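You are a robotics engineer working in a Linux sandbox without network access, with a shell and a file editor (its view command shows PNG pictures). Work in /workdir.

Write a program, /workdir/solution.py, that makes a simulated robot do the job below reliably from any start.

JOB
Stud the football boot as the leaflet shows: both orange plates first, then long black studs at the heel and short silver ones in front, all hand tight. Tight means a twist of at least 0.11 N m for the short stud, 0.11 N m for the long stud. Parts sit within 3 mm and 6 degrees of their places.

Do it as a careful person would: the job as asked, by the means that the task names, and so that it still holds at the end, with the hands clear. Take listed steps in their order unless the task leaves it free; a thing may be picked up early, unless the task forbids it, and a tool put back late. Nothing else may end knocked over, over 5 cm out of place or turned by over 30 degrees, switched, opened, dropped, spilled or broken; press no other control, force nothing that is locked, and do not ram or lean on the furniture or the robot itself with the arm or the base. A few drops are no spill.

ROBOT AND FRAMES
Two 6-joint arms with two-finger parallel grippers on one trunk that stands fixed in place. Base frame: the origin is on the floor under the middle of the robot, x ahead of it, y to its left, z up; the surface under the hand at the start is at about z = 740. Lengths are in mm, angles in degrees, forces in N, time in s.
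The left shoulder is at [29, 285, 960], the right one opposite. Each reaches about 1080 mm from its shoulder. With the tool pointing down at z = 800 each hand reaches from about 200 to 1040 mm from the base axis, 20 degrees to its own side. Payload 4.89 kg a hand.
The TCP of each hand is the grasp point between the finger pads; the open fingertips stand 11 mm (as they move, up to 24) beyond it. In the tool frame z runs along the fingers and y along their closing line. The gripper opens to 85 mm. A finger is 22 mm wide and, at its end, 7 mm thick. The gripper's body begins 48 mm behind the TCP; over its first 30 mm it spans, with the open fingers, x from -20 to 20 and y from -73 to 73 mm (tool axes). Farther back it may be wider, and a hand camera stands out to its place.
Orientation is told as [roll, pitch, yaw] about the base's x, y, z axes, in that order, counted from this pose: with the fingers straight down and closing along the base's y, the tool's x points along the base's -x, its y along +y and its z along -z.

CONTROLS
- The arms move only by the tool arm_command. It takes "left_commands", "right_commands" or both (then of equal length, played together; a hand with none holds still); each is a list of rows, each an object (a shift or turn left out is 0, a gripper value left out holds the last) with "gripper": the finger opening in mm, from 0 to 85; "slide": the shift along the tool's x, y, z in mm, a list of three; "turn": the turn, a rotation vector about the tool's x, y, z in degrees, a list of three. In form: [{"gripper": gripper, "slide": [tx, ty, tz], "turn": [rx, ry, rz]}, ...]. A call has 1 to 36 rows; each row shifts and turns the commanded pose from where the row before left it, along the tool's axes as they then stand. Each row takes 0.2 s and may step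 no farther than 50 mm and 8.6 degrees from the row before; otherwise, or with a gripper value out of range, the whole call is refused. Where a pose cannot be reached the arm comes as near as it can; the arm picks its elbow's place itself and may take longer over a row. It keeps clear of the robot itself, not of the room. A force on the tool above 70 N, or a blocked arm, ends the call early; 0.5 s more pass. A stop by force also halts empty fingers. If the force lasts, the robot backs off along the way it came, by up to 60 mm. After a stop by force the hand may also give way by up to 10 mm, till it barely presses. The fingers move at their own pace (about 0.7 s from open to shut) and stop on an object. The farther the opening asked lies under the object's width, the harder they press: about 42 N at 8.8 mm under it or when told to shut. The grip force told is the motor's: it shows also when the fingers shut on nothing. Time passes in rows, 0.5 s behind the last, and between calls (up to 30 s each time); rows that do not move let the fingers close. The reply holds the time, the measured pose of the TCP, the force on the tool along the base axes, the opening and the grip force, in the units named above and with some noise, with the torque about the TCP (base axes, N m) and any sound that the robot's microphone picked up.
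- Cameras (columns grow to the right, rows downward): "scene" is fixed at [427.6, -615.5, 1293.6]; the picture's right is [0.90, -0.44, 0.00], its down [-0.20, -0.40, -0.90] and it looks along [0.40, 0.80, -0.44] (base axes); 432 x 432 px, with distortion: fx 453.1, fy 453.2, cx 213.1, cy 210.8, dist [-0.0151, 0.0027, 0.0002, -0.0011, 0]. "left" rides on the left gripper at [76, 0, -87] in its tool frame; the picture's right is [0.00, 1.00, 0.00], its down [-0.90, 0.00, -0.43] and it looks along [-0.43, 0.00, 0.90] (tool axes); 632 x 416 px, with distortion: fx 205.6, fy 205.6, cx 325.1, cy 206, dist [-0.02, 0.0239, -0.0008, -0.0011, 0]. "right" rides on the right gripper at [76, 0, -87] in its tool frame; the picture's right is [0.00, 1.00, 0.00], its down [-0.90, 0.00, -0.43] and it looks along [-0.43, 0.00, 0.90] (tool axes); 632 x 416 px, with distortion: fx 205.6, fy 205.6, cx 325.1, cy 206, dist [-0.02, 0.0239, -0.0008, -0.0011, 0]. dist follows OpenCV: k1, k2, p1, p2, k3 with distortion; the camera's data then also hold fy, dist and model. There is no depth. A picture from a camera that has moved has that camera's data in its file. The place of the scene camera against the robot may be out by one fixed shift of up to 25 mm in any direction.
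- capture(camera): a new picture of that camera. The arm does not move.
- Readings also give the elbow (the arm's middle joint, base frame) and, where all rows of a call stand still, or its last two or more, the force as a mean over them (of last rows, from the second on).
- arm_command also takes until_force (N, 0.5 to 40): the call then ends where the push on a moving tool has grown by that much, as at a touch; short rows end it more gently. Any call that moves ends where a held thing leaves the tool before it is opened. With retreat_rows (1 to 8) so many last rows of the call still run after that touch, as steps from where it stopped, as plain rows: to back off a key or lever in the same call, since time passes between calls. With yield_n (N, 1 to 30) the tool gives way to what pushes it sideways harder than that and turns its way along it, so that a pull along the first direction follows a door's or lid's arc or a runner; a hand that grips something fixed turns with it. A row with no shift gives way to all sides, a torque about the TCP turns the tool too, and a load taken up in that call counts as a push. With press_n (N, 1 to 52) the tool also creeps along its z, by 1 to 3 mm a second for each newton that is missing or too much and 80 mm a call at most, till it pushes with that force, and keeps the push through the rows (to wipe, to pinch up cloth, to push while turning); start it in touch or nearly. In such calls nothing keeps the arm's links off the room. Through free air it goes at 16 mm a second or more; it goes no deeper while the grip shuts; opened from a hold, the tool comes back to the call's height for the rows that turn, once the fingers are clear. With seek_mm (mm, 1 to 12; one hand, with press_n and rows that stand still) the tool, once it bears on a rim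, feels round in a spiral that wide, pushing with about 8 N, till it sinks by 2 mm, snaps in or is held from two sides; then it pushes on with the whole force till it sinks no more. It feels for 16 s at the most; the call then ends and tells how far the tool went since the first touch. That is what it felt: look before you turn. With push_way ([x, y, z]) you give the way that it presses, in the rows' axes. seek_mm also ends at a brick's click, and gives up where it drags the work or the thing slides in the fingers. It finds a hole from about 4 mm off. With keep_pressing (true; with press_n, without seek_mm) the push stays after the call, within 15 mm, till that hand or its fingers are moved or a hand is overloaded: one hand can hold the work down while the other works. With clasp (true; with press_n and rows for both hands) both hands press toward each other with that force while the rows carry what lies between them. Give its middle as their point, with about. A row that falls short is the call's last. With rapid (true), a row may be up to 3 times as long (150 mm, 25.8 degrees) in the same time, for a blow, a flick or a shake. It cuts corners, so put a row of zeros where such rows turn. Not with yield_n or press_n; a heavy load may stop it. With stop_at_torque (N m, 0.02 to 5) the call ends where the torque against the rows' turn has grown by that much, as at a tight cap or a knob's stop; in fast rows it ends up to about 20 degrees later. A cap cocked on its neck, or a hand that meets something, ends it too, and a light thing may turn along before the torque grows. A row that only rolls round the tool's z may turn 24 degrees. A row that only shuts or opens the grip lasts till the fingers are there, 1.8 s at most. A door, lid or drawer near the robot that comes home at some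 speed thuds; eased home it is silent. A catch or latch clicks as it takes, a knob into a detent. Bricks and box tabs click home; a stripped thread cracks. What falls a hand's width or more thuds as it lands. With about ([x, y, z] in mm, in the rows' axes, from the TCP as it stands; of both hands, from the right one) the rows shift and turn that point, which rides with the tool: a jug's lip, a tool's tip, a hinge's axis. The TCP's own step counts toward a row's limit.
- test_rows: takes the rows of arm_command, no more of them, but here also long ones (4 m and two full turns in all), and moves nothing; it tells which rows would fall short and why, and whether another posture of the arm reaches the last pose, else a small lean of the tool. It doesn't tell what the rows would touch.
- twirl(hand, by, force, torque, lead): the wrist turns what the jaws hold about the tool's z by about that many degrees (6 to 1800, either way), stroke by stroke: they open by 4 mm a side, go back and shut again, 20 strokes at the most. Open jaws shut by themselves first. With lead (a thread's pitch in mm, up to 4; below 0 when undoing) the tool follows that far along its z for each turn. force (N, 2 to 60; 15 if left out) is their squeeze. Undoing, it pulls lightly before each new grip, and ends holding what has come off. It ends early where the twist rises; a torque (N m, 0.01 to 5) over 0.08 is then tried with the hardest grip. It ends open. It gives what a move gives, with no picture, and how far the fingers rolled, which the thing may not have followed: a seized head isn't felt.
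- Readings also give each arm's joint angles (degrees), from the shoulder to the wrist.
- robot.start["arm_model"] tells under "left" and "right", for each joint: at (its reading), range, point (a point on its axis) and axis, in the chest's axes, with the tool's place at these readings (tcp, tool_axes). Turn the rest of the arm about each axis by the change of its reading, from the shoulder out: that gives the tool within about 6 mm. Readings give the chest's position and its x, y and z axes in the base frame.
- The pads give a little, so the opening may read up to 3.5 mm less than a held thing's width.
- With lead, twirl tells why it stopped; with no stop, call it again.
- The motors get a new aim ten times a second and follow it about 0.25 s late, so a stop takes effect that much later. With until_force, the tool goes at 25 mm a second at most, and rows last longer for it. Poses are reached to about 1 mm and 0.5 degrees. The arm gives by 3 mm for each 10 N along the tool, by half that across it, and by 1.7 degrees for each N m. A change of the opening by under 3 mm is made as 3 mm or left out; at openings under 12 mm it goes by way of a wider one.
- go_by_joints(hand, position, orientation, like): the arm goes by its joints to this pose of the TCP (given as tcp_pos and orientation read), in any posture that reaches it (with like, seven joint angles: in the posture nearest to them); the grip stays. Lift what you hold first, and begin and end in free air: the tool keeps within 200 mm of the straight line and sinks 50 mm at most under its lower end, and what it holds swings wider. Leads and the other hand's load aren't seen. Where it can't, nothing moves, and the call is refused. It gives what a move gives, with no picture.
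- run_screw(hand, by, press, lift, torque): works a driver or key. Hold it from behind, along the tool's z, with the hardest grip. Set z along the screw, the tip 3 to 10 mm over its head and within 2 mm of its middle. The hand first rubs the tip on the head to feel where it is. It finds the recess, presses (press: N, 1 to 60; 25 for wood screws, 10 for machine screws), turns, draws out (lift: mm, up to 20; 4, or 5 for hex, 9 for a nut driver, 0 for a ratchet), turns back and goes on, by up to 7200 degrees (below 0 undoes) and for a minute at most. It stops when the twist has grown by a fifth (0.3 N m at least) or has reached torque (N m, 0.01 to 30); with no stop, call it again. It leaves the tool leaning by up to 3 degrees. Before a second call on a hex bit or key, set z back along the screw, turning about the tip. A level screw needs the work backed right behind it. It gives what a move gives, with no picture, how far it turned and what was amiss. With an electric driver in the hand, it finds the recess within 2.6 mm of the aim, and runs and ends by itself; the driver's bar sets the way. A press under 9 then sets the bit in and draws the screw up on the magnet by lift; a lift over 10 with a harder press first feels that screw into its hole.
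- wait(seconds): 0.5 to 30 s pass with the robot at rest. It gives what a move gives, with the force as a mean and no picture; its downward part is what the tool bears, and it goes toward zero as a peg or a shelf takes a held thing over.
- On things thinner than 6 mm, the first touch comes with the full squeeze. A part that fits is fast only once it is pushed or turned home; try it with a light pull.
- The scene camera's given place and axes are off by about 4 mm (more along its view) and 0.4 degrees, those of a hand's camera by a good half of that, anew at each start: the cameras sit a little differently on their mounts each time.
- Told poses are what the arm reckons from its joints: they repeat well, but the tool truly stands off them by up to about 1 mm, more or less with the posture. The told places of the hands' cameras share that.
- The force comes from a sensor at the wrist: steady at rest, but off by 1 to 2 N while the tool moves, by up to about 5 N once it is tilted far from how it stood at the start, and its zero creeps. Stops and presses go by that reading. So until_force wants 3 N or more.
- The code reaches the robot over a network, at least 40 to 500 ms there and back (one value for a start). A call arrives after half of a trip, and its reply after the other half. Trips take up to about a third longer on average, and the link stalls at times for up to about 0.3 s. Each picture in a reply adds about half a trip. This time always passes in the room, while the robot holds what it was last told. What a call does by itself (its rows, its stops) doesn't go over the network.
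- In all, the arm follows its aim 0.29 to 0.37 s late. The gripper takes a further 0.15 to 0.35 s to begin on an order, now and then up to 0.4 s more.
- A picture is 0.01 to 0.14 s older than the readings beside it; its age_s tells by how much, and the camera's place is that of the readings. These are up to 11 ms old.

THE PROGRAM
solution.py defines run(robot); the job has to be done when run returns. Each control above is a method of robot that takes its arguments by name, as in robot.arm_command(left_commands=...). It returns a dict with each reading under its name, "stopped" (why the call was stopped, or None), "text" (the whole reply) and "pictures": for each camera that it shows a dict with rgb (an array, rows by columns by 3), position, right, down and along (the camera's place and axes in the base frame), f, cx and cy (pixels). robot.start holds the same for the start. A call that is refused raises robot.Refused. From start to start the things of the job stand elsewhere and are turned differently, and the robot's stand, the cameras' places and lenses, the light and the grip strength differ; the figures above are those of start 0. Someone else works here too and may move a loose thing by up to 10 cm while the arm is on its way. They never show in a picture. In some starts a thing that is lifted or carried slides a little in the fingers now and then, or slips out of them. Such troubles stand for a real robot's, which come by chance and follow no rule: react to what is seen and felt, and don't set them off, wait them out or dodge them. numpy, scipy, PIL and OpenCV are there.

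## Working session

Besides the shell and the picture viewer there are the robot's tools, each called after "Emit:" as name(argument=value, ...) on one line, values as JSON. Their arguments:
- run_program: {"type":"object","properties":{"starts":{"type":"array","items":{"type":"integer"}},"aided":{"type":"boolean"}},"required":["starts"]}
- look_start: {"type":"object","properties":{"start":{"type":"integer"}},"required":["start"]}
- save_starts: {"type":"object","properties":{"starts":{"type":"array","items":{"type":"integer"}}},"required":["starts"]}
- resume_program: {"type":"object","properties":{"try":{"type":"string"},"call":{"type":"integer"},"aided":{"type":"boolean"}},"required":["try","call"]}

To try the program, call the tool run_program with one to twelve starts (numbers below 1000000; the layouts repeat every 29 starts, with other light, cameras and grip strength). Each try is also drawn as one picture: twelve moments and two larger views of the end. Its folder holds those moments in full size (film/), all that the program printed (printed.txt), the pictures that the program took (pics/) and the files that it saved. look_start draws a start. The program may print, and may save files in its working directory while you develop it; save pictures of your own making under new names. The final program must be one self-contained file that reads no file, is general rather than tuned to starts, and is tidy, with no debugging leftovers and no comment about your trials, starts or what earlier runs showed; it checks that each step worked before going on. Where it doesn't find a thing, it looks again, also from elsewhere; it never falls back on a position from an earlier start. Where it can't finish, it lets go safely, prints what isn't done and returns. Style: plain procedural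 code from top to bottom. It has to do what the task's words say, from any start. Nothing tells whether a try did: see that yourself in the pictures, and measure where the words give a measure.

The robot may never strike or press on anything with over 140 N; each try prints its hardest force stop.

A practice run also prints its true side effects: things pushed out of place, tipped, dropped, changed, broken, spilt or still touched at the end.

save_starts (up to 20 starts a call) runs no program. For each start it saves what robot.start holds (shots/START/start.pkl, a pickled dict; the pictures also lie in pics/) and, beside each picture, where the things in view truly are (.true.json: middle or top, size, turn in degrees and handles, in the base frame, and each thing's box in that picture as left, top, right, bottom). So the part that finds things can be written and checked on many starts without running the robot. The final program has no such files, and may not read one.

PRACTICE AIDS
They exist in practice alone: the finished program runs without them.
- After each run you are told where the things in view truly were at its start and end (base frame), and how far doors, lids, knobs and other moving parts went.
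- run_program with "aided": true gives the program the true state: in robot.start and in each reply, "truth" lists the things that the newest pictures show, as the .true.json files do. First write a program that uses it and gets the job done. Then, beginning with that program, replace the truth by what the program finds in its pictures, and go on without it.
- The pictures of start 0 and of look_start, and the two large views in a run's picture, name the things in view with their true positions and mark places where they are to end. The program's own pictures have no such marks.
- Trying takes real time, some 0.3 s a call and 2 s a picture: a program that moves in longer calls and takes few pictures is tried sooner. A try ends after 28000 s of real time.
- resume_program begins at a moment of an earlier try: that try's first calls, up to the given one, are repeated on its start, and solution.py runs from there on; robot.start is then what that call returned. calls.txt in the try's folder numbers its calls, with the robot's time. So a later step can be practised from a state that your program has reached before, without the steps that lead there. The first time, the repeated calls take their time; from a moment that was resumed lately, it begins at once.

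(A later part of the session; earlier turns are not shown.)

```bash
cd /workdir && wc -l src/*.py && cat mk.sh && cat src/10_head.py src/20_motion.py
```

```text
  101 src/10_head.py
  374 src/20_motion.py
  171 src/30_vision.py
   82 src/35_plates_seen.py
  130 src/40_studs_seen.py
  145 src/50_search.py
  195 src/60_handling.py
  131 src/65_plates.py
  232 src/70_studs.py
   56 src/90_run.py
 1617 total
#!/bin/bash
cd /workdir; cat src/*.py dev/log.py dev/main.py > solution.py; python3 -c "import ast;ast.parse(open('solution.py').read())" && python3 -m pyflakes solution.py 2>/dev/null | head
"""Stud a football boot: forefoot plate, heel plate, four short studs, two long studs.

Lengths are in mm and angles in degrees, in the robot's base frame. A hand's pose is
[x, y, z, yaw, lean]: the TCP, the heading of the hand (its camera is behind it), and
how far the fingers point forward from straight down. The closing line is always level.
"""
import itertools

import cv2
import numpy as np
from scipy.ndimage import map_coordinates
from scipy.spatial import KDTree
from scipy.spatial.transform import Rotation

HANDS = ("left", "right")
UP = np.array([0.0, 0.0, 1.0])
DOWN_AXES = np.diag([-1.0, 1.0, -1.0])

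# Heights of the table, of the stand's foot, of the tops of the wooden boards and of the sole.
TABLE, STAND, BOARD, SOLE = 740.0, 752.0, 760.0, 890.0
PLATE_THICKNESS = 5.0
MOUTH = SOLE + PLATE_THICKNESS
TRAVEL = 965.0
HOVER = 28.0
WRIST_RADIUS = 72.0

# The boot in its own frame: x toward the toe, from the middle of the forefoot sockets.
SOCKETS = np.array([[-144, -18], [-144, 22], [-29, -27], [-29, 27], [29, -26], [29, 20]], float)
# Bolts and the collar of the stand, which shine like studs.
BOLTS = np.array([[-160, -35], [-160, 35], [-20, -35], [-20, 35], [-124, -16]], float)
# Rows of x, the sole's two edges, and the height of the boot's lowest point.
BOOT_SHAPE = np.array([[-187, -6, 8, 812], [-180, -24, 24, 803], [-165, -38, 34, 800],
                       [-140, -46, 37, 800], [-70, -45, 37, 800], [-35, -50, 44, 808],
                       [10, -52, 52, 820], [40, -46, 51, 829], [65, -32, 42, 838],
                       [80, -16, 28, 852], [88, 0, 10, 864]], float)

# Where the table ends on the robot's side of the boot, and where the leaflet stands on the other.
TABLE_FRONT, TABLE_BACK = -300.0, 166.0

# The two walls of the corner in which the boot stands: the heading toward each, and its distance.
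WALLS = np.array([[45, 393], [135, 467]], float)

# The open stretch of table before the boot, and places round the boot from which the table is searched.
OPEN_TABLE = np.array([[-60, -170, TABLE]])
LOOKOUTS = np.array([[170, -60], [-310, -60], [-60, -190], [200, 60], [-280, 60], [330, -130], [-60, 20]], float)

# The plates' outlines and holes, about their middles.
FOREFOOT = np.array([[-45, -31.8], [-36.3, -40.5], [32.5, -38.8], [45, -26.5], [45, 24.5], [35, 34.8], [-36.3, 42.8], [-45, 34]])
HEEL = np.array([[-33, -12], [-18.5, -22], [18.5, -22], [33, -12], [33, 12], [18.5, 22], [-18.5, 22], [-33, 12]])
FOREFOOT_HOLES, HEEL_HOLES = SOCKETS[2:] + [0, 1.5], np.array([[-20, 0], [20, 0]], float)
QUARTER_TURN = np.array([[0, -1], [1, 0]])
RIB_HEIGHT, SIDE_GRIP, TIPPING_TURN = 11.0, 24.0, 105.0

# The plates in each way that they can be gripped, with the fingers closing along y on the origin:
# their shape, the height that the fingertips stay above, and their place and yaws on the boot.
PLATE_ORDER = ("forefoot", "heel")
PLATES = {
    "forefoot": {"outline": FOREFOOT, "holes": FOREFOOT_HOLES, "ledge": 5.8, "place": [0, -1.5], "yaws": [0]},
    "forefoot crosswise": {"outline": FOREFOOT @ QUARTER_TURN, "holes": FOREFOOT_HOLES @ QUARTER_TURN,
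                           "ledge": 5.8, "place": [0, -1.5], "yaws": [90]},
    "forefoot upside down": {"outline": FOREFOOT[::-1] * [1, -1] - [SIDE_GRIP, 2],
                             "holes": FOREFOOT_HOLES * [1, -1] - [SIDE_GRIP, 2], "ledge": -8.0},
    "heel": {"outline": HEEL, "holes": HEEL_HOLES, "ledge": 0.0, "place": [-144, 2], "yaws": [90, 270]},
    "heel crosswise": {"outline": HEEL @ QUARTER_TURN, "holes": HEEL_HOLES @ QUARTER_TURN,
                       "ledge": 0.0, "place": [-144, 2], "yaws": [0, 180]}}
PLATE_LEANS = (0, 8, -8, 16, -16, 24, -24)
DRAWING_LEANS = (0, 15, -15, 30, -30, 40, -45, -56)

# How wide each part is where it is gripped, and how far the fingers open for it.
WIDTH = {"forefoot": 10.0, "forefoot crosswise": 26.0, "forefoot upside down": 76.0,
         "heel": 44.0, "heel crosswise": 66.0, "short": 18.0, "long": 18.0}
OPENING = {"forefoot": 32.0, "forefoot crosswise": 46.0, "forefoot upside down": 85.0,
           "heel": 62.0, "heel crosswise": 82.0, "short": 32.0, "long": 32.0}

# The studs: which go where, their length above the flange's underside, their thread, and the
# ways they can rest, as tilts: standing, leaning on the flange, lying, and head down.
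STUD_ORDER = [(2, "short"), (3, "short"), (4, "short"), (5, "short"), (0, "long"), (1, "long")]
STUD_LENGTH = {"short": 15.0, "long": 20.0}
THREAD_LENGTH, THREAD_PITCH, THREAD_TURN = 4.0, 0.8, 1540.0
STANDING, LEANING, LYING, HEAD_DOWN = 0.0, 27.0, 98.0, 180.0
RESTING_TILTS = {"short": (STANDING, LEANING, LYING, 114.0, 149.0, HEAD_DOWN),
                 "long": (STANDING, LEANING, LYING, HEAD_DOWN)}

# Twists in N m: a stud is snug, tight with a margin, or too stiff to go on by pinching.
SNUG, TIGHT, STIFF = 0.08, 0.125, 0.2
STROKE_OPENING = 23.5
FINGERTIP_PRESS = 45.0

# Sideways offsets to try when a part does not go home at once.
NUDGES = np.array([[0, 0], [1, 0], [-1, 0], [0, 1], [0, -1], [1, 1], [-1, -1], [1, -1], [-1, 1]], float)

# Size and enlargement of the patch of a picture in which a stud is measured.
PATCH, ZOOM = 360, 3

STATE = {}


class Trouble(Exception):
    """A step did not go as planned; the message says how."""


# ---------------------------------------------------------------- geometry

def unit(v):
    return v / np.linalg.norm(v, axis=-1, keepdims=True)


def heading(angle):
    """Level unit vector(s) at this angle from the base's x."""
    angle = np.radians(angle)
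    return np.stack([np.cos(angle), np.sin(angle), 0 * angle], -1)


def bearing(v):
    return np.degrees(np.arctan2(v[1], v[0]))


def wrap(angle, middle=0.0):
    return (angle - middle + 180.0) % 360.0 - 180.0 + middle


def upright(yaw, lean):
    """Unit vector(s) that point up from a thing with this yaw and lean."""
    lean = np.radians(lean)[..., None]
    return np.cos(lean) * UP - np.sin(lean) * heading(yaw)


def placed(points, poses):
    """Points of a thing's own frame in the base frame, for one pose of the thing or many."""
    poses = np.asarray(poses, float)[..., None, :]
    yaw, lean = poses[..., 3], poses[..., 4]
    return (poses[..., :3] + points[..., :1] * upright(yaw, lean - 90)
            + points[..., 1:2] * heading(yaw + 90) + points[..., 2:] * upright(yaw, lean))


def at_height(points, z):
    return np.column_stack([points, np.full(len(points), z)])


def circle(radius, count):
    return radius * heading(np.arange(count) * 360.0 / count)


def axes_of(pose):
    return Rotation.from_euler("yz", [-pose[4], pose[3]], degrees=True).as_matrix() @ DOWN_AXES


def shifted(pose, shift):
    return np.concatenate([pose[:3] + shift, pose[3:]])


def holding(point, yaw, lean, offset):
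    """The hand's pose at which a point with this offset in the tool frame lies here."""
    pose = np.append(point, [yaw, lean])
    return shifted(pose, -axes_of(pose) @ offset)


def flipped(pose):
    """The pose turned by half a turn about its own upright."""
    return pose * [1, 1, 1, 1, -1] + [0, 0, 0, 180, 0]


def distance(a, b):
    """Level distance of two places."""
    return np.hypot(a[0] - b[0], a[1] - b[1])


def climb(score, start, steps, reach=1, halvings=5):
    """Maximise a score that takes many rows of parameters, on ever finer grids."""
    best, steps = np.array(start, float), np.array(steps, float)
    while halvings:
        grid = itertools.product(*[range(-reach, reach + 1) if step else [0] for step in steps])
        tried = best + np.array(list(grid)) * steps
        scores, reach = score(tried), 1
        if scores.max() > scores[len(scores) // 2] + 1e-4:
            best = tried[scores.argmax()]
        else:
            steps, halvings = steps / 2, halvings - 1
    return best, scores.max()


# ---------------------------------------------------------------- the arms

def arm_sizes(start, hand):
    """Shoulder, side offset and link lengths of an arm, from the robot's own model."""
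    model = start["arm_model"][hand]
    point, across = np.array(model["point"]), np.array(model["axis"][1])
    links = np.diff(point[[1, 3, 4]], axis=0)
    links -= np.outer(links @ across, across)
    return {"shoulder": point[0] + start["chest position"],
            "offset": (point[6] - point[0]) @ across,
            "length": np.linalg.norm(links, axis=1).sum(),
            "wrist": np.linalg.norm(point[6] - point[5] - ((point[6] - point[5]) @ model["axis"][6])
                                    * np.array(model["axis"][6])),
            "hand": abs((model["tcp"] - point[5]) @ model["axis"][6])}


def posture(hand, pose):
    """Stretch left in the arm, roll of the last joint, the arm's heading, and its wrist joints."""
    arm, axes = STATE["arms"][hand], axes_of(pose)
    wrist = pose[:3] - arm["hand"] * axes[:, 2]
    away = (wrist - arm["shoulder"])[:2]
    ahead = bearing(away) - np.degrees(np.arcsin(arm["offset"] / max(np.hypot(*away), 200.0)))
    side = heading(ahead + 90)
    outward = unit(np.cross(axes[:, 2], side))
    inner = wrist - arm["wrist"] * outward
    span = inner - arm["shoulder"]
    roll = np.degrees(np.arctan2(-axes[:, 1] @ outward, -axes[:, 0] @ outward))
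    return {"slack": arm["length"] - np.hypot(span @ heading(ahead), span[2]),
            "roll": wrap(roll, pose[3] - ahead), "ahead": ahead,
            "joints": np.array([wrist, inner, inner - arm["offset"] * side])}


def ahead_at(hand, point):
    """The yaw at which the hand points along its arm, above this point."""
    return posture(hand, np.array([point[0], point[1], TRAVEL, 0, 0]))["ahead"]


def reachable(hand, pose, slack=8.0):
    found = posture(hand, pose)
    return found["slack"] >= slack and abs(found["roll"]) <= 168


def wall_gaps(points):
    """How far the nearest of these points is from each wall."""
    return STATE["wall_distances"] - (points @ STATE["wall_normals"].T).max(0)


def within_reach(hand, pose):
    """The pose, drawn in as far as the arm's length and the walls ask."""
    for _ in range(4):
        found = posture(hand, pose)
        pose = shifted(pose, -max(0.0, 7.0 - found["slack"]) * heading(found["ahead"])
                       - np.maximum(0.0, WRIST_RADIUS + 6 - wall_gaps(found["joints"])) @ STATE["wall_normals"])
    return pose


# ---------------------------------------------------------------- moving

def reading(hand, name):
    return np.array(STATE["reply"][hand + "_" + name], float)


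def measured_axes(hand):
    return Rotation.from_euler("xyz", reading(hand, "orientation"), degrees=True).as_matrix() @ DOWN_AXES


def aim(hand):
    return STATE["aim"][hand].copy()


def measured_pose(hand):
    axes, place = measured_axes(hand), reading(hand, "tcp_pos")
    yaw = wrap(bearing(axes[:, 1]) - 90, ahead_at(hand, place))
    return np.append(place, [yaw, np.degrees(np.arctan2(axes[:, 2] @ heading(yaw), -axes[2, 2]))])


def take_measured_as_aim(hand):
    STATE["aim"][hand], STATE["aim_axes"][hand] = measured_pose(hand), measured_axes(hand)


def off_aim(hand):
    """How far the hand is from its aim: the shift in mm, or twice the turn in degrees."""
    turn = Rotation.from_matrix(STATE["aim_axes"][hand].T @ measured_axes(hand)).magnitude()
    return max(np.linalg.norm(reading(hand, "tcp_pos") - aim(hand)[:3]), 2 * np.degrees(turn))


def between(start, end, step, turn):
    """Evenly spaced poses from after start to end."""
    count = max(np.linalg.norm(end[:3] - start[:3]) / step, np.hypot(*(end - start)[3:]) / turn, 1)
    return list(np.linspace(start, end, int(np.ceil(count)) + 1)[1:])


def along(poses, step=45.0, turn=8.0):
    return [pose for start, end in zip(poses, poses[1:]) for pose in between(start, end, step, turn)]


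def play(hand, steps, **options):
    """Run steps that are poses or finger openings. Returns why a call was stopped, if one was."""
    for first in range(0, len(steps), 36):
        poses, axes, rows = [aim(hand)], STATE["aim_axes"][hand], []
        for step in steps[first:first + 36]:
            if np.ndim(step) == 0:
                rows.append({"gripper": float(step)})
                continue
            turn = Rotation.from_matrix(axes.T @ axes_of(step)).as_rotvec(degrees=True)
            rows.append({"slide": ((step[:3] - poses[-1][:3]) @ axes).round(4).tolist(), "turn": turn.round(4).tolist()})
            poses, axes = poses + [step], axes_of(step)
        try:
            STATE["reply"] = STATE["robot"].arm_command(**{hand + "_commands": rows}, **options)
        except STATE["robot"].Refused as refusal:
            raise Trouble("the robot refused a move (%s)" % refusal) from None
        STATE["aim"][hand], STATE["aim_axes"][hand] = poses[-1], axes
        stopped = STATE["reply"]["stopped"]
        if stopped and len(poses) > 1:
            passed = np.array(along(poses, 0.2, 0.2))
            pose = passed[np.linalg.norm(passed - measured_pose(hand), axis=1).argmin()]
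            STATE["aim"][hand], STATE["aim_axes"][hand] = pose, axes_of(pose)
        if off_aim(hand) > 20:
            stopped = stopped or "the arm fell short"
        if off_aim(hand) > 7:
            take_measured_as_aim(hand)
        if aim(hand)[2] > TRAVEL - 2:
            STATE["way_out"][hand] = []
        if stopped:
            return stopped
    return None


def move(hand, *poses, step=45.0, opening=None, **options):
    """Go through free air in straight lines, and come to rest at the last pose."""
    if off_aim(hand) > 1.5:
        take_measured_as_aim(hand)
    first = [] if opening is None else [opening]
    stopped = play(hand, first + along([aim(hand), *poses], step) + [poses[-1]], **options)
    if stopped:
        raise Trouble(stopped)


def arrive(hand, pose):
    """Go a short way to a pose, and correct what the arm missed."""
    move(hand, pose, step=15)
    miss = pose[:3] - reading(hand, "tcp_pos")
    if np.hypot(*miss[:2]) > 0.8:
        play(hand, [shifted(pose, 0.8 * miss)] * 2)
        STATE["aim"][hand] = pose


def feel(hand, shift, force=4.0):
    """Move slowly by this shift; True if something was touched on the way."""
    return bool(play(hand, along([aim(hand), shifted(aim(hand), shift)], 2.0), until_force=force))


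def aloft(hand, pose):
    """The pose at a height at which the hand clears everything on the table."""
    return within_reach(hand, shifted(pose, max(0.0, TRAVEL - pose[2]) * UP))


def travel(hand, way, opening=None):
    """Leave by the way the hand came, cross over and come down along this way.
    Among the things on the table the hand goes slowly, and stops at a touch."""
    make_way_for(hand)
    rise(hand, aloft(hand, way[0]), opening=opening)
    STATE["way_out"][hand] = way[::-1]
    poses = along([aim(hand), *way], 25)
    low = [pose for pose in poses if pose[2] < min(way[-1][2] + 30, BOARD + 80)]
    move(hand, *poses[:len(poses) - len(low)])
    if low:
        move(hand, *low, until_force=12.0)


def rise(hand, *poses, opening=None):
    way = [aim(hand)] + [pose for pose in STATE["way_out"][hand] if pose[2] > aim(hand)[2] + 2]
    way.append(aloft(hand, way[-1]))
    move(hand, *along(way, 25), *[within_reach(hand, pose) for pose in along([way[-1], *poses], 40, 7.9)])
    if opening is not None and abs(reading(hand, "finger_gap") - opening) > 3:
        play(hand, [opening])


def rest_pose(hand):
    return np.append(STATE["arms"][hand]["shoulder"] * [1, 1.3, 1] + [360, 0, 190], [0, 0])


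def park(hand):
    if np.linalg.norm(aim(hand) - rest_pose(hand)) > 20:
        rise(hand, rest_pose(hand))


def make_way_for(hand):
    park(HANDS[hand == "left"])


# ---------------------------------------------------------------- keeping clear

def fingertip(opening):
    """How far the fingertips stand beyond the TCP; they swing on links 57 mm long."""
    return np.sqrt(57.15 ** 2 - (opening / 2 - 5.5) ** 2) - 32.85


def hand_boxes(opening):
    """Boxes (low and high corner) round the hand's half with y > 0, in the tool frame."""
    y, tip = opening / 2, fingertip(opening)
    return np.array([[[-11, y, tip - 38], [11, y + 7, tip]],
                     [[-9, y, tip - 45], [9, y + 12.5, tip - 7]],
                     [[-14, y, tip - 62], [14, y + 34, tip - 42]],
                     [[-20, y - 4, tip - 78], [20, min(y + 45, 73), tip - 62]],
                     [[-20, 0, -88], [20, min(y + 53, 73), -48]],
                     [[-36, 0, -290], [36, 22, -98]],
                     [[-22, 0, -290], [22, 40, -88]],
                     [[-31, 0, -290], [31, 31, -98]],
                     [[-56, 0, -123], [-28, 16, -83]],
                     [[64, 0, -118], [90, 22, -82]],
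                     [[40, 0, -125], [101, 22, -98]]], float)


def box_corners(boxes):
    return np.stack([boxes[:, pick, [0, 1, 2]] for pick in itertools.product((0, 1), repeat=3)], 1)


def clearance(hand, pose, opening, cloud):
    """Distance of the hand and wrist from the table, the walls and a cloud of points.
    The fingers, whose place is known best, are allowed 5 mm closer than the rest."""
    axes, boxes = axes_of(pose), hand_boxes(opening)
    credit = np.where(np.arange(len(boxes)) < 2, 5.0, 0.0)
    local = (cloud - pose[:3]) @ axes
    local[:, 1] = np.abs(local[:, 1])
    local = local[(np.abs(local[:, 0]) < 130) & (local[:, 1] < 105) & (local[:, 2] < 55)]
    outside = np.maximum(np.maximum(boxes[:, :1] - local, local - boxes[:, 1:]), 0)
    to_cloud = np.linalg.norm(outside, axis=2).min(1, initial=99.0)
    corners = box_corners(boxes)
    to_table = (corners @ axes[2]).min(1) + pose[2] - TABLE
    inside = np.where(to_cloud > 0, 1.0, 0.0)
    joints = posture(hand, pose)["joints"]
    to_wrist = min(np.linalg.norm(cloud - joints[:, None], axis=2).min(), joints[:, 2].min() - TABLE, *wall_gaps(joints))
    to_walls = wall_gaps(pose[:3] + np.vstack([*corners, *(corners * [1, -1, 1])]) @ axes.T) - 10
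    return min(*(np.minimum(to_cloud, to_table) + credit * inside), to_wrist - WRIST_RADIUS, *to_walls)


def on_boot(points):
    return placed(np.array(points, float), STATE["boot"])


def boot_points():
    """Points on the boot's surface, in its own frame."""
    points = []
    for x in np.arange(BOOT_SHAPE[0, 0], BOOT_SHAPE[-1, 0] + 1, 5.5):
        near, far, low = (np.interp(x, BOOT_SHAPE[:, 0], BOOT_SHAPE[:, k]) for k in (1, 2, 3))
        for angle in np.radians(np.arange(0, 181, 12)):
            points.append([x, (near + far + (far - near) * np.cos(angle)) / 2,
                           SOLE - 15 - (SOLE - 15 - low) * np.sqrt(abs(np.sin(angle)))])
        points += [[x, y, SOLE] for y in np.linspace(near, far, 9)]
    return points


def stud_cloud(place, length=20.0):
    return place + np.vstack([circle(9.5, 12) + UP, circle(8.7, 12) + 9 * UP, circle(6.5, 8) + length * UP])


def fixed_cloud():
    """Points on the boot with what has been fitted to it, on its stand, and on the leaflet behind it."""
    points = boot_points()
    points += [[x, y, STAND] for x in range(-172, 3, 12) for y in range(-52, 53, 13)]
    points += [p + [-105, 0, z] for p in circle(26, 12) for z in range(755, 805, 12)]
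    points += [[x, 170 + 0.8 * rise, TABLE + rise] for x in range(-270, 200, 20) for rise in range(0, 280, 20)]
    for name in PLATE_ORDER:
        if name in STATE["done"]:
            points += list(placed(plate_edges(name)[0], [*PLATES[name]["place"], MOUTH, PLATES[name]["yaws"][0], 0]))
    if "forefoot" in STATE["done"]:
        points += [[x, y, MOUTH + z] for x in np.linspace(-13, 13, 7) for y in (-6.5, 3.5) for z in (3, 7, 11)]
    for number, kind in STUD_ORDER:
        if number in STATE["done"]:
            points += list(stud_cloud(np.append(SOCKETS[number], MOUTH), STUD_LENGTH[kind]))
    return on_boot(points)


def is_clear(hand, pose, opening, cloud):
    return reachable(hand, pose) and clearance(hand, pose, opening, cloud) >= 5.5


def has_failed(hand, pose):
    """Whether this hand has run into trouble on its way to much the same pose."""
    return any(np.linalg.norm((pose - failed) * [1, 1, 1, 0.6, 1]) < 12 for failed in STATE["failed"][hand])


def way_in(hand, pose, opening, cloud):
    """Poses from aloft down to a little before this pose along which the hand stays clear, or None."""
    if has_failed(hand, pose) or not is_clear(hand, pose, opening, cloud):
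        return None
    forward = axes_of(pose)[:, 2]
    for back in (0, 50, 110, 180) if pose[4] else (0,):
        entry = within_reach(hand, shifted(pose, -(HOVER + back) * forward))
        way = [aloft(hand, entry), entry, within_reach(hand, shifted(pose, -HOVER * forward))]
        if all(clearance(hand, passed, opening, cloud) >= 5.5 for passed in along(way + [pose], 14)):
            return way
    return None
```

```bash
cd /workdir && cat src/30_vision.py src/35_plates_seen.py
```

```text
# ---------------------------------------------------------------- pictures

def as_view(picture, hand):
    """A hand camera's picture with its corrected place, and the hand's pose."""
    axes = measured_axes(hand)
    return {"rgb": picture["rgb"].astype(np.float32) + 4,
            "position": reading(hand, "tcp_pos") + axes @ STATE["mount"][hand],
            "axes": np.array([picture["right"], picture["down"], picture["along"]]),
            "focal": np.array([picture["f"], picture.get("fy", picture["f"])]),
            "centre": np.array([picture["cx"], picture["cy"]]),
            "dist": np.array(picture.get("dist", np.zeros(5)), float),
            "hand": hand, "tcp": reading(hand, "tcp_pos"), "tool": axes,
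            "opening": float(reading(hand, "finger_gap"))}


def look(hand):
    return as_view(STATE["robot"].capture(camera=hand)["pictures"][hand], hand)


def project(view, points):
    local = (points - view["position"]) @ view["axes"].T
    depth = np.maximum(local[..., 2], 5.0)
    x, y = np.clip(local[..., 0] / depth, -2.5, 2.5), np.clip(local[..., 1] / depth, -2.5, 2.5)
    k1, k2, p1, p2, k3 = view["dist"]
    r = x * x + y * y
    radial = 1 + r * (k1 + r * (k2 + r * k3))
    return np.stack([x * radial + 2 * p1 * x * y + p2 * (r + 2 * x * x),
                     y * radial + p1 * (r + 2 * y * y) + 2 * p2 * x * y], -1) * view["focal"] + view["centre"]


def on_level(view, pixels, z):
    """Where the rays of these pixels meet the height z."""
    matrix = np.vstack([np.column_stack([np.diag(view["focal"]), view["centre"]]), [0, 0, 1]])
    flat = cv2.undistortPoints(np.array(pixels, float).reshape(-1, 1, 2), matrix, view["dist"])[:, 0]
    rays = at_height(flat, 1.0) @ view["axes"]
    return view["position"] + rays * ((z - view["position"][2]) / np.minimum(rays[:, 2:], -0.05))


def sample(image, pixels):
    if image.ndim == 3:
        return np.stack([sample(image[..., k], pixels) for k in range(image.shape[2])], -1)
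    return map_coordinates(image, [pixels[..., 1], pixels[..., 0]], order=1, cval=0.0)


def blur(image, sigma):
    return cv2.GaussianBlur(image, (0, 0), sigma)


def cover(view, mask, points):
    """Clear the mask where the convex hull of the points shows."""
    cv2.fillConvexPoly(mask, cv2.convexHull(project(view, points).round().astype(np.int32)), 0)


def past_hand(view):
    """1 where the camera sees past its own hand."""
    mask = np.ones(view["rgb"].shape[:2], np.float32)
    for corners in box_corners(hand_boxes(view["opening"])[:5]):
        for side in (1, -1):
            cover(view, mask, view["tcp"] + (corners * [1, side, 1]) @ view["tool"].T)
    return cv2.erode(mask, np.ones((3, 3), np.uint8))


def past_boot(view):
    """1 where the camera sees past its own hand and the boot."""
    mask = past_hand(view)
    cover(view, mask, on_boot(boot_points()))
    return cv2.erode(mask, np.ones((5, 5), np.uint8))


def from_above(view, image, z, step, overhang=0):
    """The image laid out over the table at this height, and the points of its cells."""
    across, along_boot = np.meshgrid(np.arange(TABLE_FRONT - overhang, TABLE_BACK, step), np.arange(-560, 500, step))
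    points = on_boot(np.column_stack([along_boot.ravel(), across.ravel(), np.full(across.size, z)]))
    points = points.reshape(*across.shape, 3)
    pixels = project(view, points).astype(np.float32)
    return cv2.remap(image, pixels[..., 0], pixels[..., 1], cv2.INTER_LINEAR), points


def tints(view):
    """How much redder than green, and greener than blue, each pixel is."""
    logs = np.log(blur(view["rgb"], 0.6) + 4)
    return logs[..., 0] - logs[..., 1], logs[..., 1] - logs[..., 2]


def calibrate_camera(hand, picture):
    """Find where the camera sits on the hand, from the pale rims of the open fingers."""
    STATE["mount"][hand] = (picture["position"] - reading(hand, "tcp_pos")) @ measured_axes(hand)
    view = as_view(picture, hand)
    inner, outer = view["opening"] / 2 + 1.7, view["opening"] / 2 + 6.9
    back, front = fingertip(view["opening"]) - 37.2, fingertip(view["opening"]) - 2.7
    edges = [(y, z, out, 0) for z in np.linspace(back + 3, front - 4, 10) for y, out in ((inner, -0.6), (outer, 0.6))]
    edges += [(y, back, 0, -0.6) for y in np.linspace(inner + 1, outer - 1, 6)]
    edges += [(y, front, 0, 1.0) for y in np.linspace(inner + 1, outer - 1, 3)]
    points = np.array([[11, side * y, z] for y, z, _, _ in edges for side in (1, -1)])
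    normals = np.array([[0, side * dy, dz] for _, _, dy, dz in edges for side in (1, -1)])
    light = np.sqrt(blur(view["rgb"].mean(2), 0.6))

    def score(shifts):
        pale, dark = (sample(light, project(view, view["tcp"] + (p - shifts[:, None]) @ view["tool"].T))
                      for p in (points - normals, points + normals))
        return np.clip(pale - dark, -1, 1.5).mean(1)

    shift, quality = climb(score, [0, 0, 0], [1, 1, 1], reach=9)
    STATE["mount"][hand] += shift
    return quality > 0.6


# ---------------------------------------------------------------- finding the boot

def brass_spots(view):
    """Pixel centres of small yellow spots on a pale ground."""
    rgb = view["rgb"]
    yellow = blur(np.log(rgb[..., 1] / rgb[..., 2]), 0.7)
    ground = cv2.medianBlur(np.clip(rgb, 1, 255).astype(np.uint8), 41).astype(np.float32)
    extra = yellow - np.log(ground[..., 1] / ground[..., 2])
    pale = (ground.min(2) > 0.6 * ground.max(2)) & (ground.min(2) > 70)
    mask = cv2.morphologyEx(((extra > 0.3) & pale).astype(np.uint8), cv2.MORPH_CLOSE, np.ones((3, 3), np.uint8))
    outlines = cv2.findContours(mask, cv2.RETR_EXTERNAL, cv2.CHAIN_APPROX_NONE)[0]
    moments = [cv2.moments(cv2.convexHull(outline)) for outline in outlines]
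    return np.array([[m["m10"] / m["m00"], m["m01"] / m["m00"]] for m in moments if 4 < m["m00"] < 900]).reshape(-1, 2)


def match_pattern(pattern, spots, tolerance):
    """The frame [x, y, 0, yaw] that lays the most points of a flat pattern on spots, and their number."""
    frames = []
    for i, j in itertools.permutations(range(len(spots)), 2):
        for a, b in itertools.combinations(range(len(pattern)), 2):
            seen, known = spots[j, :2] - spots[i, :2], pattern[b] - pattern[a]
            if abs(np.hypot(*seen) - np.hypot(*known)) < tolerance:
                yaw = wrap(bearing(seen) - bearing(known))
                middle = placed(at_height((pattern[[a]] + pattern[[b]]) / 2, 0), [0, 0, 0, yaw, 0])[0]
                frames.append(np.append((spots[i, :2] + spots[j, :2]) / 2 - middle[:2], [0, yaw, 0]))
    if not frames:
        return None, 0
    misses = np.linalg.norm(placed(at_height(pattern, 0), frames)[:, :, None, :2] - spots[:, :2], axis=3).min(2)
    best = np.minimum(misses / tolerance, 1).sum(1).argmin()
    return frames[best], int((misses[best] < tolerance).sum())


def fit_sockets(views, boot):
    """Refine the boot's pose on the outlines of its bare brass sockets, as seen from several sides.
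    Also gives what is left of the error in the camera's place, which turns with the hand,
    and how well the sockets show."""
    rim = circle(1.0, 20)
    middles = at_height(SOCKETS, SOLE + PLATE_THICKNESS / 2)
    blues = [np.log(blur(view["rgb"][..., 2], 0.7)) for view in views]
    shown = [sample(past_hand(view), project(view, placed(middles, boot)[:, None] + 9 * rim)).min(1) for view in views]

    def score(rows):
        total = -0.002 * (rows[:, 5:] ** 2).sum(1)
        for view, blue, weight in zip(views, blues, shown):
            centres = (placed(middles, rows[:, :5]) - (rows[:, 5:] @ view["tool"].T[:2])[:, None])[:, :, None]
            slant = (centres - view["position"]) * [1, 1, 0] / (view["position"][2] - centres[..., 2:])
            outline = centres + 5.3 * rim + 1.6 * slant * np.tanh(4 * (slant * rim).sum(-1, keepdims=True))
            inside, outside = project(view, outline - 0.9 * rim), project(view, outline + 0.9 * rim)
            total += np.tanh(sample(blue, outside) - sample(blue, inside)).mean(2) @ weight / max(np.sum(shown), 6)
        return total

    row = climb(score, np.append(boot, [0, 0]), [1.2, 1.2, 0, 0.6, 0, 0, 0], reach=4, halvings=2)[0]
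    row, quality = climb(score, row, [0.5, 0.5, 0.5, 0.25, 0, 0.5, 0.5], halvings=3)
    log("   boot", r1(row, 2), r1(quality, 2), r1(np.sum(shown, 0)))
    return row[:5] * [1, 1, 0, 1, 0], row[5:], quality


def boot_in(view):
    """The boot's pose, if a view shows its pattern of sockets."""
    pixels = brass_spots(view)
    spots = on_level(view, pixels, SOLE + 3) if len(pixels) else np.zeros((0, 3))
    spots = spots[(spots[:, 0] > 400) & (np.hypot(spots[:, 0], spots[:, 1]) < 1150)]
    pose, count = match_pattern(SOCKETS, spots[:60], 5.0)
    return pose if count >= 5 else None


# ---------------------------------------------------------------- seeing plates
# A plate's pose is that of the middle of its underside.

def plate_edges(name):
    """Points along a plate's outline and holes, and normals that point away from its material."""
    outline, ring = at_height(PLATES[name]["outline"], 0), circle(1.0, 16)
    points = [np.append(hole, 0) + 6.1 * ring for hole in PLATES[name]["holes"]]
    normals = [-ring] * len(points)
    for start, end in zip(outline, np.roll(outline, -1, 0)):
        count = int(np.linalg.norm(end - start) / 3)
        points.append(np.linspace(start, end, count + 2)[1:-1])
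        normals.append(np.tile(np.cross(unit(end - start), UP), (count, 1)))
    return np.vstack(points), np.vstack(normals)


def fit_plate(views, name, pose, steps):
    """Refine a plate's pose on its edges; also gives how well the views confirm them.
    A sixth step lets the plate tip sideways as well."""
    points, normals = plate_edges(name)
    tops = points + PLATE_THICKNESS * UP
    reds = [(view["rgb"][..., 0] - view["rgb"][..., 1]) / blur(view["rgb"][..., 0] + 20, 12) for view in views]

    def score(rows, width):
        poses, tip = rows[:, :5], Rotation.from_euler("x", rows[:, 5:], degrees=True).as_matrix()
        low, high = placed(points @ tip, poses), placed(tops @ tip, poses)
        outward = placed(normals @ tip, poses * [0, 0, 0, 1, 1])
        total, count = 0, 10
        for view, red, weight in zip(views, blurred, weights):
            edges = np.where(((view["position"] - low) * outward).sum(-1, keepdims=True) < 0, high, low)
            pixels = project(view, edges)
            across = width * unit(project(view, edges + 0.1 * outward) - pixels + 1e-9)
            total = total + (sample(red, pixels - across) - sample(red, pixels + across)) @ weight
            count += weight.sum()
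        return total / count

    row, steps = np.append(pose, 0), np.append(steps, 0)[:6]
    for width, scale, halvings in ((3.0, 1.0, 2), (1.2, 0.25, 3)):
        blurred = [blur(red, width / 2) for red in reds]
        weights = [sample(past_hand(view), project(view, placed(tops, row[:5]))) for view in views]
        reach = 2 if scale == 1 and not steps[5] else 1
        row, quality = climb(lambda rows: score(rows, width), row, scale * steps, reach, halvings)
    return row[:5], quality


def locate_plate(view, name, rough, doubt):
    """A resting plate's pose in a view, and how well it shows. It is taken to lie flat on
    the nearest surface where that is within this doubt about its height."""
    pose, quality = fit_plate([view], name, rough, [1.5, 1.5, 2, 2, 4, 4])
    level = min((TABLE, BOARD, SOLE, MOUTH), key=lambda level: abs(level - pose[2]))
    log("   plate", name, r1(rough), r1(pose), r1(quality, 2))
    if abs(pose[2] - level) < doubt and abs(pose[4]) < 2 * doubt:
        pose = fit_plate([view], name, np.append(pose[:2], [level, pose[3], 0]), [1.5, 1.5, 0, 2, 0, 4])[0]
    return pose, quality


def shows_rib(view, plate):
    """Whether the light and shade of its rib show in the middle of the forefoot plate."""
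    points = placed(lattice(20, 1.0) + (PLATE_THICKNESS + RIB_HEIGHT / 2) * UP, plate)
    light = np.log(sample(blur(view["rgb"].sum(2), 0.7), project(view, points)) + 1).reshape(41, 41)
    return (blur(light, 1) - blur(light, 4))[4:-4, 7:-7].std() > 0.016


def plate_spots(view, name):
    """For each level, the pose in which the plate's shape best fits the orange in a view; the best comes first."""
    step, spots = 2.0, []
    orange = np.clip((tints(view)[0] - 0.34) / 0.22, 0, 1)
    for level in (BOARD, TABLE, SOLE):
        visible = past_hand(view) if level == SOLE else past_boot(view)
        image, points = from_above(view, orange * visible, level + PLATE_THICKNESS, step, 70)
        fits = []
        for yaw in range(0, 360 // len(PLATES[name]["yaws"]), 10):
            outline = placed(at_height(PLATES[name]["outline"], 0), [0, 0, 0, yaw, 0])[:, 1::-1] / step + 34
            inside = cv2.fillConvexPoly(np.zeros((69, 69), np.float32), outline.round().astype(np.int32), 1)
            outside = cv2.dilate(inside, np.ones((3, 3), np.uint8), iterations=4) - inside
            inside -= cv2.erode(inside, np.ones((3, 3), np.uint8), iterations=4)
            match = cv2.filter2D(image, -1, inside / inside.sum() - outside / outside.sum())
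            place = points[np.unravel_index(match.argmax(), match.shape)]
            fits.append((match.max(), np.append(place[:2], [level, STATE["boot"][3] + yaw, 0])))
        spots.append(max(fits, key=lambda fit: fit[0]))
    return [pose for match, pose in sorted(spots, key=lambda spot: -spot[0]) if match > 0.55]
```

```bash
cd /workdir && cat src/40_studs_seen.py src/50_search.py
```

```text
# ---------------------------------------------------------------- finding studs
# A stud's pose is that of a hand whose fingers point along its thread, with the TCP
# in the middle of its flange's underside.

def stud_middle(kind, pose):
    return pose[:3] + STUD_LENGTH[kind] / 2 * upright(*pose[3:])


def stud_edges(kind, axes, toward):
    """Edges of studs with these axes, seen from one direction: their points about the
    stud's middle, their normals and their lengths."""
    length = STUD_LENGTH[kind]
    heights, radii = np.array([0.2, 9.5, length - 0.9]) - length / 2, np.array([9.8, 8.7, 6.5])
    across = unit(np.cross(toward, [0.6, 0.8, 0.01]))
    ring = circle(1.0, 24) @ np.array([across, np.cross(toward, across), toward])
    axes = axes[:, None]
    slope = (ring * axes).sum(-1, keepdims=True)
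    radial = ring - slope * axes
    widest = (heights * slope + radii * np.linalg.norm(radial, axis=-1, keepdims=True)).argmax(-1)[..., None]
    radial = unit(radial + 1e-6 * across)
    facing = axes @ toward
    face = np.where(facing > 0, 2, 0)[..., None]
    outline = heights[widest] * axes + radii[widest] * radial
    rim = heights[face] * axes + radii[face] * radial
    stub = (heights[0] - 2.8) * axes + 2.6 * ring
    points, normals, lengths = [], [], []
    for corners, weight in ((outline, 1.0), (rim, 0.5 * (widest != face)[..., 0] * (abs(facing) > 0.2)),
                            (stub, 1.0 * (facing < 0.15))):
        chord = np.roll(corners, -1, 1) - corners
        for share in (0.17, 0.5, 0.83) if corners is outline else (0.5,):
            points.append(corners + share * chord)
            normals.append(np.broadcast_to(unit(ring + np.roll(ring, -1, 0)), corners.shape))
            lengths.append(weight * np.linalg.norm(np.cross(chord, toward), axis=-1) / (3 if corners is outline else 1))
    return np.hstack(points), np.hstack(normals), np.hstack(lengths)


def edge_maps(view, centre):
    """A patch round a point, enlarged: how much each pixel is an edge, for 12 directions."""
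    corner = project(view, centre) - PATCH / 2 / ZOOM
    warp = np.column_stack([ZOOM * np.eye(2), -ZOOM * corner])
    logs = np.log(cv2.warpAffine(view["rgb"], warp, (PATCH, PATCH), flags=cv2.INTER_CUBIC,
                                 borderMode=cv2.BORDER_REPLICATE).clip(4) + 8)
    down, right = np.gradient(blur(logs, 0.55 * ZOOM) * ZOOM, axis=(0, 1))
    down, right = (rise + 1.5 * (rise - rise.mean(2, keepdims=True)) for rise in (down, right))
    rises = np.array([np.linalg.norm(right * c + down * s, axis=2) for c, s, _ in circle(1.0, 24)[:12].astype(np.float32)])
    strength = np.tanh(rises / (0.1 + 3 * np.median(rises[0])))
    visible = cv2.warpAffine(past_hand(view), warp, (PATCH, PATCH))
    return corner, (strength - 0.5 * np.roll(strength, 6, 0) - 0.2) * visible


def stud_scores(view, maps, kind, axes, middles):
    """The length of edge that the view confirms, for each axis and each place of the middle."""
    corner, strength = maps
    centre = middles.mean(0)
    points, normals, lengths = stud_edges(kind, axes, unit(view["position"] - centre))
    pixels = project(view, centre + points)
    outward = project(view, centre + points + 0.1 * normals) - pixels
    directions = np.round(np.arctan2(outward[..., 1], outward[..., 0]) * 12 / np.pi).astype(int) % 12
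    shifts = (project(view, middles) - project(view, centre))[:, None]
    scores = []
    for edge, direction, length in zip(pixels - corner, directions, lengths):
        at = np.clip(np.round((edge + shifts) * ZOOM).astype(int), 0, PATCH - 1)
        scores.append(strength[direction, at[..., 1], at[..., 0]] @ length)
    return np.array(scores)


def lattice(reach, step, rise=0.0):
    level, upright = np.arange(-reach, reach + 1e-6, step), np.arange(-rise, rise + 1e-6, step)
    return np.array(list(itertools.product(level, level, upright)))


def fit_stud(views, kind, middle, tilts, reach, rise, yaws=np.arange(0, 360, 15.0)):
    """For each tilt, the stud's best pose near this middle and its score; the best comes first."""
    maps = [edge_maps(view, middle) for view in views]
    fits = []
    for tilt in tilts:
        place, turns = middle, yaws if tilt % 180 else yaws[:1]
        for shifts in (lattice(reach, min(1.5, reach / 3), rise), lattice(1.5, 0.5, min(rise, 1.5)),
                       lattice(0.4, 0.2, min(rise, 0.4))):
            axes = upright(turns, np.full(len(turns), tilt))
            scores = sum(stud_scores(view, found, kind, axes, place + shifts) for view, found in zip(views, maps))
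            turn, shift = np.unravel_index(scores.argmax(), scores.shape)
            place, yaw = place + shifts[shift], turns[turn]
            turns = yaw + np.arange(-12, 13, 3.0) if len(turns) > 1 else turns
        fits.append((scores.max() / len(views), np.append(place - STUD_LENGTH[kind] / 2 * axes[turn], [yaw, tilt])))
    return sorted(fits, key=lambda fit: -fit[0])


def stud_kind(views, middle):
    """Silver studs are short and black ones long."""
    around = middle + lattice(4.5, 1.5, 0.0)
    pale = [np.percentile(sample(view["rgb"][..., 2], project(view, around)), 65) for view in views]
    return "short" if np.mean(pale) > 72 else "long"


def stud_spots(view, level):
    """Small pale or dark things on the table or on the sole: how well a stud fits them, their kind and their middle."""
    step, on_sole = 1.5, level > BOARD
    visible = past_hand(view) - past_boot(view) if on_sole else past_boot(view)
    layers, points = from_above(view, np.dstack([blur(view["rgb"], 0.5), visible]), level + 8, step)
    logs = np.log(layers[..., :3] + 6)
    wide, narrow = (cv2.getStructuringElement(cv2.MORPH_ELLIPSE, (size, size)) for size in (23, 5))
    wood = blur((logs[..., 0] - logs[..., 2] > 0.4).astype(np.float32), 14) > 0.45
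    allowed = cv2.erode(layers[..., 3], narrow, iterations=2) > 0.5
    fitted = SOCKETS[list(STATE["turned"])] if on_sole else BOLTS
    spots = []
    for contrast in (cv2.morphologyEx(logs[..., 2], cv2.MORPH_TOPHAT, wide),
                     cv2.morphologyEx(logs.max(2), cv2.MORPH_BLACKHAT, wide)):
        contrast = blur(cv2.morphologyEx(contrast, cv2.MORPH_OPEN, narrow), 2.5)
        peaks = (contrast == cv2.dilate(contrast, wide)) & (contrast > (0.15 if on_sole else 0.3)) & allowed
        for row, column in np.argwhere(peaks):
            height = level + 8 if on_sole or wood[row, column] else TABLE + 10
            middle = on_level(view, project(view, points[row, column]), height)[0]
            before_leaflet = (middle - STATE["boot"][:3]) @ heading(STATE["boot"][3] + 90) < TABLE_BACK - 3
            if before_leaflet and all(distance(middle, place) > 11 + 4 * on_sole for place in on_boot(at_height(fitted, 0))):
                kind = stud_kind([view], middle)
                score = fit_stud([view], kind, middle, (STANDING, LYING), 6, 0, np.arange(0, 360, 30.0))[0][0]
                if score > (29 if on_sole and kind == "long" else 21):
                    spots.append((score, kind, middle))
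    return sorted(spots, key=lambda spot: -spot[0])


def is_wood(views, points):
    """Whether the points look like wood or a plate in all of the views that show them."""
    seen, warm = np.zeros(len(points), bool), np.ones(len(points), bool)
    for view in views:
        pixels = project(view, points)
        shown = sample(past_boot(view), pixels) > 0.5
        seen, warm = seen | shown, warm & (~shown | (sample(sum(tints(view)), pixels) > 0.42))
    return seen & warm


# ---------------------------------------------------------------- searching

def look_from(hand, pose):
    travel(hand, [within_reach(hand, pose)], 85)
    return look(hand)


def note_boot(boot):
    normals = heading(boot[3] + WALLS[:, 0])
    STATE.update(boot=boot, wall_normals=normals, wall_distances=WALLS[:, 1] + normals @ boot[:3])


def find_boot():
    for hand, y, z in (("left", 200, 1080), ("right", -100, 1080), ("left", 380, 1060), ("right", 60, 1040),
                       ("left", 60, 1040), ("right", -300, 1060)):
        boot = boot_in(look_from(hand, np.array([700, y, z, 0, 15.0])))
        if boot is not None:
            note_boot(boot)
            for hand in HANDS:
                measure_boot(hand)
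            return True
    raise Trouble("no picture shows the boot's sockets")


def measure_boot(hand):
    """Measure the boot as this hand sees it."""
    middle = on_boot([[-57, 0, 945]])[0]
    views = [look_from(hand, np.append(middle + 35 * heading(yaw), [yaw, 0]))
             for yaw in ahead_at(hand, middle) + np.array([135, 45, -45, -135])]
    boot, camera_shift, quality = fit_sockets(views, STATE["boot"])
    if quality < 0.2:
        raise Trouble("its sockets do not show from near by")
    note_boot(boot)
    STATE["boots"][hand] = boot
    STATE["mount"][hand][:2] += camera_shift


def overviews():
    """Pictures of the table from one lookout after another, the nearest to where the part was last seen first."""
    places, near = on_boot(at_height(LOOKOUTS, 1000)), STATE["last_seen"]
    choices = itertools.product(range(len(places)), (0, 150, -150))
    for index, turn in sorted(choices, key=lambda choice: distance(places[choice[0]], near) + abs(choice[1])):
        hand = "left" if LOOKOUTS[index, 0] < -100 else "right"
        STATE["overview"] = look_from(hand, np.append(places[index], [ahead_at(hand, places[index]) + turn, 0]))
        yield STATE["overview"]


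def find_plate(name):
    """A plate's pose, wherever it lies."""
    for view in overviews():
        for rough in plate_spots(view, name):
            pose, quality = locate_plate(view, name, rough, 9)
            if quality > 0.12 and TABLE <= pose[2] < MOUTH + 15:
                STATE["last_seen"] = pose[:3]
                return pose * [1, 1, 1, 1, 0]
    raise Trouble("no picture shows the %s plate" % name)


def in_sight(eye, point, cloud):
    ray = unit(eye - point)
    depth = (cloud - point) @ ray
    aside = np.linalg.norm(cloud - point - depth[:, None] * ray, axis=1)
    return not ((depth > 12) & (depth < np.linalg.norm(eye - point)) & (aside < np.minimum(depth / 3, 14))).any()


def close_views(hand, point, cloud):
    """Two pictures of a point from near by and from directions well apart."""
    views, ahead = [], ahead_at(hand, point)
    for back, lean, turn in itertools.product((60, 95, 150, 240), (0, -15, 15, 30, -35),
                                              (0, 60, -60, 105, -105, 150, -150)):
        pose = holding(point, ahead + turn, lean, np.array([0, 0, back]))
        eye = pose[:3] + axes_of(pose) @ STATE["mount"][hand]
        apart = all(unit(eye - point) @ unit(view["position"] - point) < 0.85 for view in views)
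        way = apart and in_sight(eye, point, cloud) and way_in(hand, pose, 50, cloud)
        if way:
            STATE["failed"][hand].append(pose)
            travel(hand, way + [pose], 50)
            STATE["failed"][hand].pop()
            views.append(look(hand))
        if len(views) == 2:
            break
    return views


def rest_height(kind, tilt):
    """How high the middle of a resting stud's flange is above the ground."""
    length, tilt = STUD_LENGTH[kind], np.radians(tilt)
    profile = np.array([[-THREAD_LENGTH, 2.5], [0.2, 9.8], [9.5, 8.7], [length - 0.9, 6.5], [length, 5.0]])
    return (profile @ [-np.cos(tilt), np.sin(tilt)]).max()


def surroundings(views, place):
    """Points on everything near a place that a hand could run into."""
    boards = np.append(place[:2], BOARD) + lattice(110, 2.0)
    wood = cv2.morphologyEx(is_wood(views, boards).reshape(111, 111).astype(np.uint8), cv2.MORPH_OPEN, np.ones((3, 3)))
    wood = cv2.dilate(wood, cv2.getStructuringElement(cv2.MORPH_ELLIPSE, (5, 5)))
    inner = cv2.erode(wood, np.ones((3, 3)))
    inner[::3, ::3] = 0
    studs = [stud_cloud(middle - 8 * UP) for middle in STATE["studs"] if distance(middle, place) > 16]
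    return np.vstack([fixed_cloud(), boards[(wood > inner).ravel()], *studs])


def inspect_stud(overview, kind, middle):
    """From close views: the stud's pose, the height of the ground under it and what surrounds it."""
    STATE["studs"] = [other for other in STATE["studs"] if distance(other, middle) > 10]
    views = close_views(overview["hand"], middle, surroundings([overview], middle))
    if not views:
        return None
    heights = (SOLE + 12,) if middle[2] > SOLE else (TABLE + 11, BOARD + 9)
    fits = [fit for z in heights for fit in fit_stud(views, kind, on_level(overview, project(overview, middle), z)[0],
                                                     RESTING_TILTS[kind], 9, 7.5)]
    score, stud = max(fits, key=lambda fit: fit[0])
    log("   stud", kind, r1(middle), r1(stud), [(int(p[4]), round(float(s), 1)) for s, p in fits], len(views))
    if score < 24 or stud_kind(views, stud_middle(kind, stud)) != kind:
        return None
    if any(np.linalg.norm(stud[:3] - socket_of(overview["hand"], number)) < 10 for number in STATE["turned"]):
        return None
    height = rest_height(kind, stud[4])
    rests = [(ground, ground + height) for ground in (TABLE, STAND, BOARD, SOLE, MOUTH)]
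    if stud[4] == STANDING:
        rests = [(BOARD, BOARD)] + [rest for rest in rests if rest[0] != STAND or stud[2] < BOARD - 3]
    ground, z = min(rests, key=lambda rest: abs(rest[1] - stud[2]))
    if abs(z - stud[2]) > 4 and stud[2] > TABLE + height:
        ground, z = stud[2] - height, stud[2]
    middle = stud_middle(kind, shifted(stud, (z - stud[2]) * UP))
    stud = fit_stud(views, kind, middle, stud[4:], 4.5, 0, stud[3] + np.arange(-10, 11, 10))[0][1]
    return stud, ground, surroundings(views + [overview], stud)


def find_stud(kind):
    """The first loose stud of this kind that close views confirm."""
    for view in overviews():
        spots = stud_spots(view, SOLE) + stud_spots(view, BOARD)
        log("   spots", [(round(float(s)), k[0], r1(m, 0)) for s, k, m in spots])
        for _, seen_kind, middle in spots:
            if seen_kind == kind and all(np.linalg.norm(middle - place) > 12 for place in STATE["no_stud"]):
                STATE["studs"] = [other for score, _, other in spots if score > 27]
                found = inspect_stud(view, kind, middle)
                if found:
                    return found
                STATE["no_stud"].append(middle)
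    STATE["no_stud"] = []
    raise Trouble("no picture shows a loose %s stud" % kind)
```

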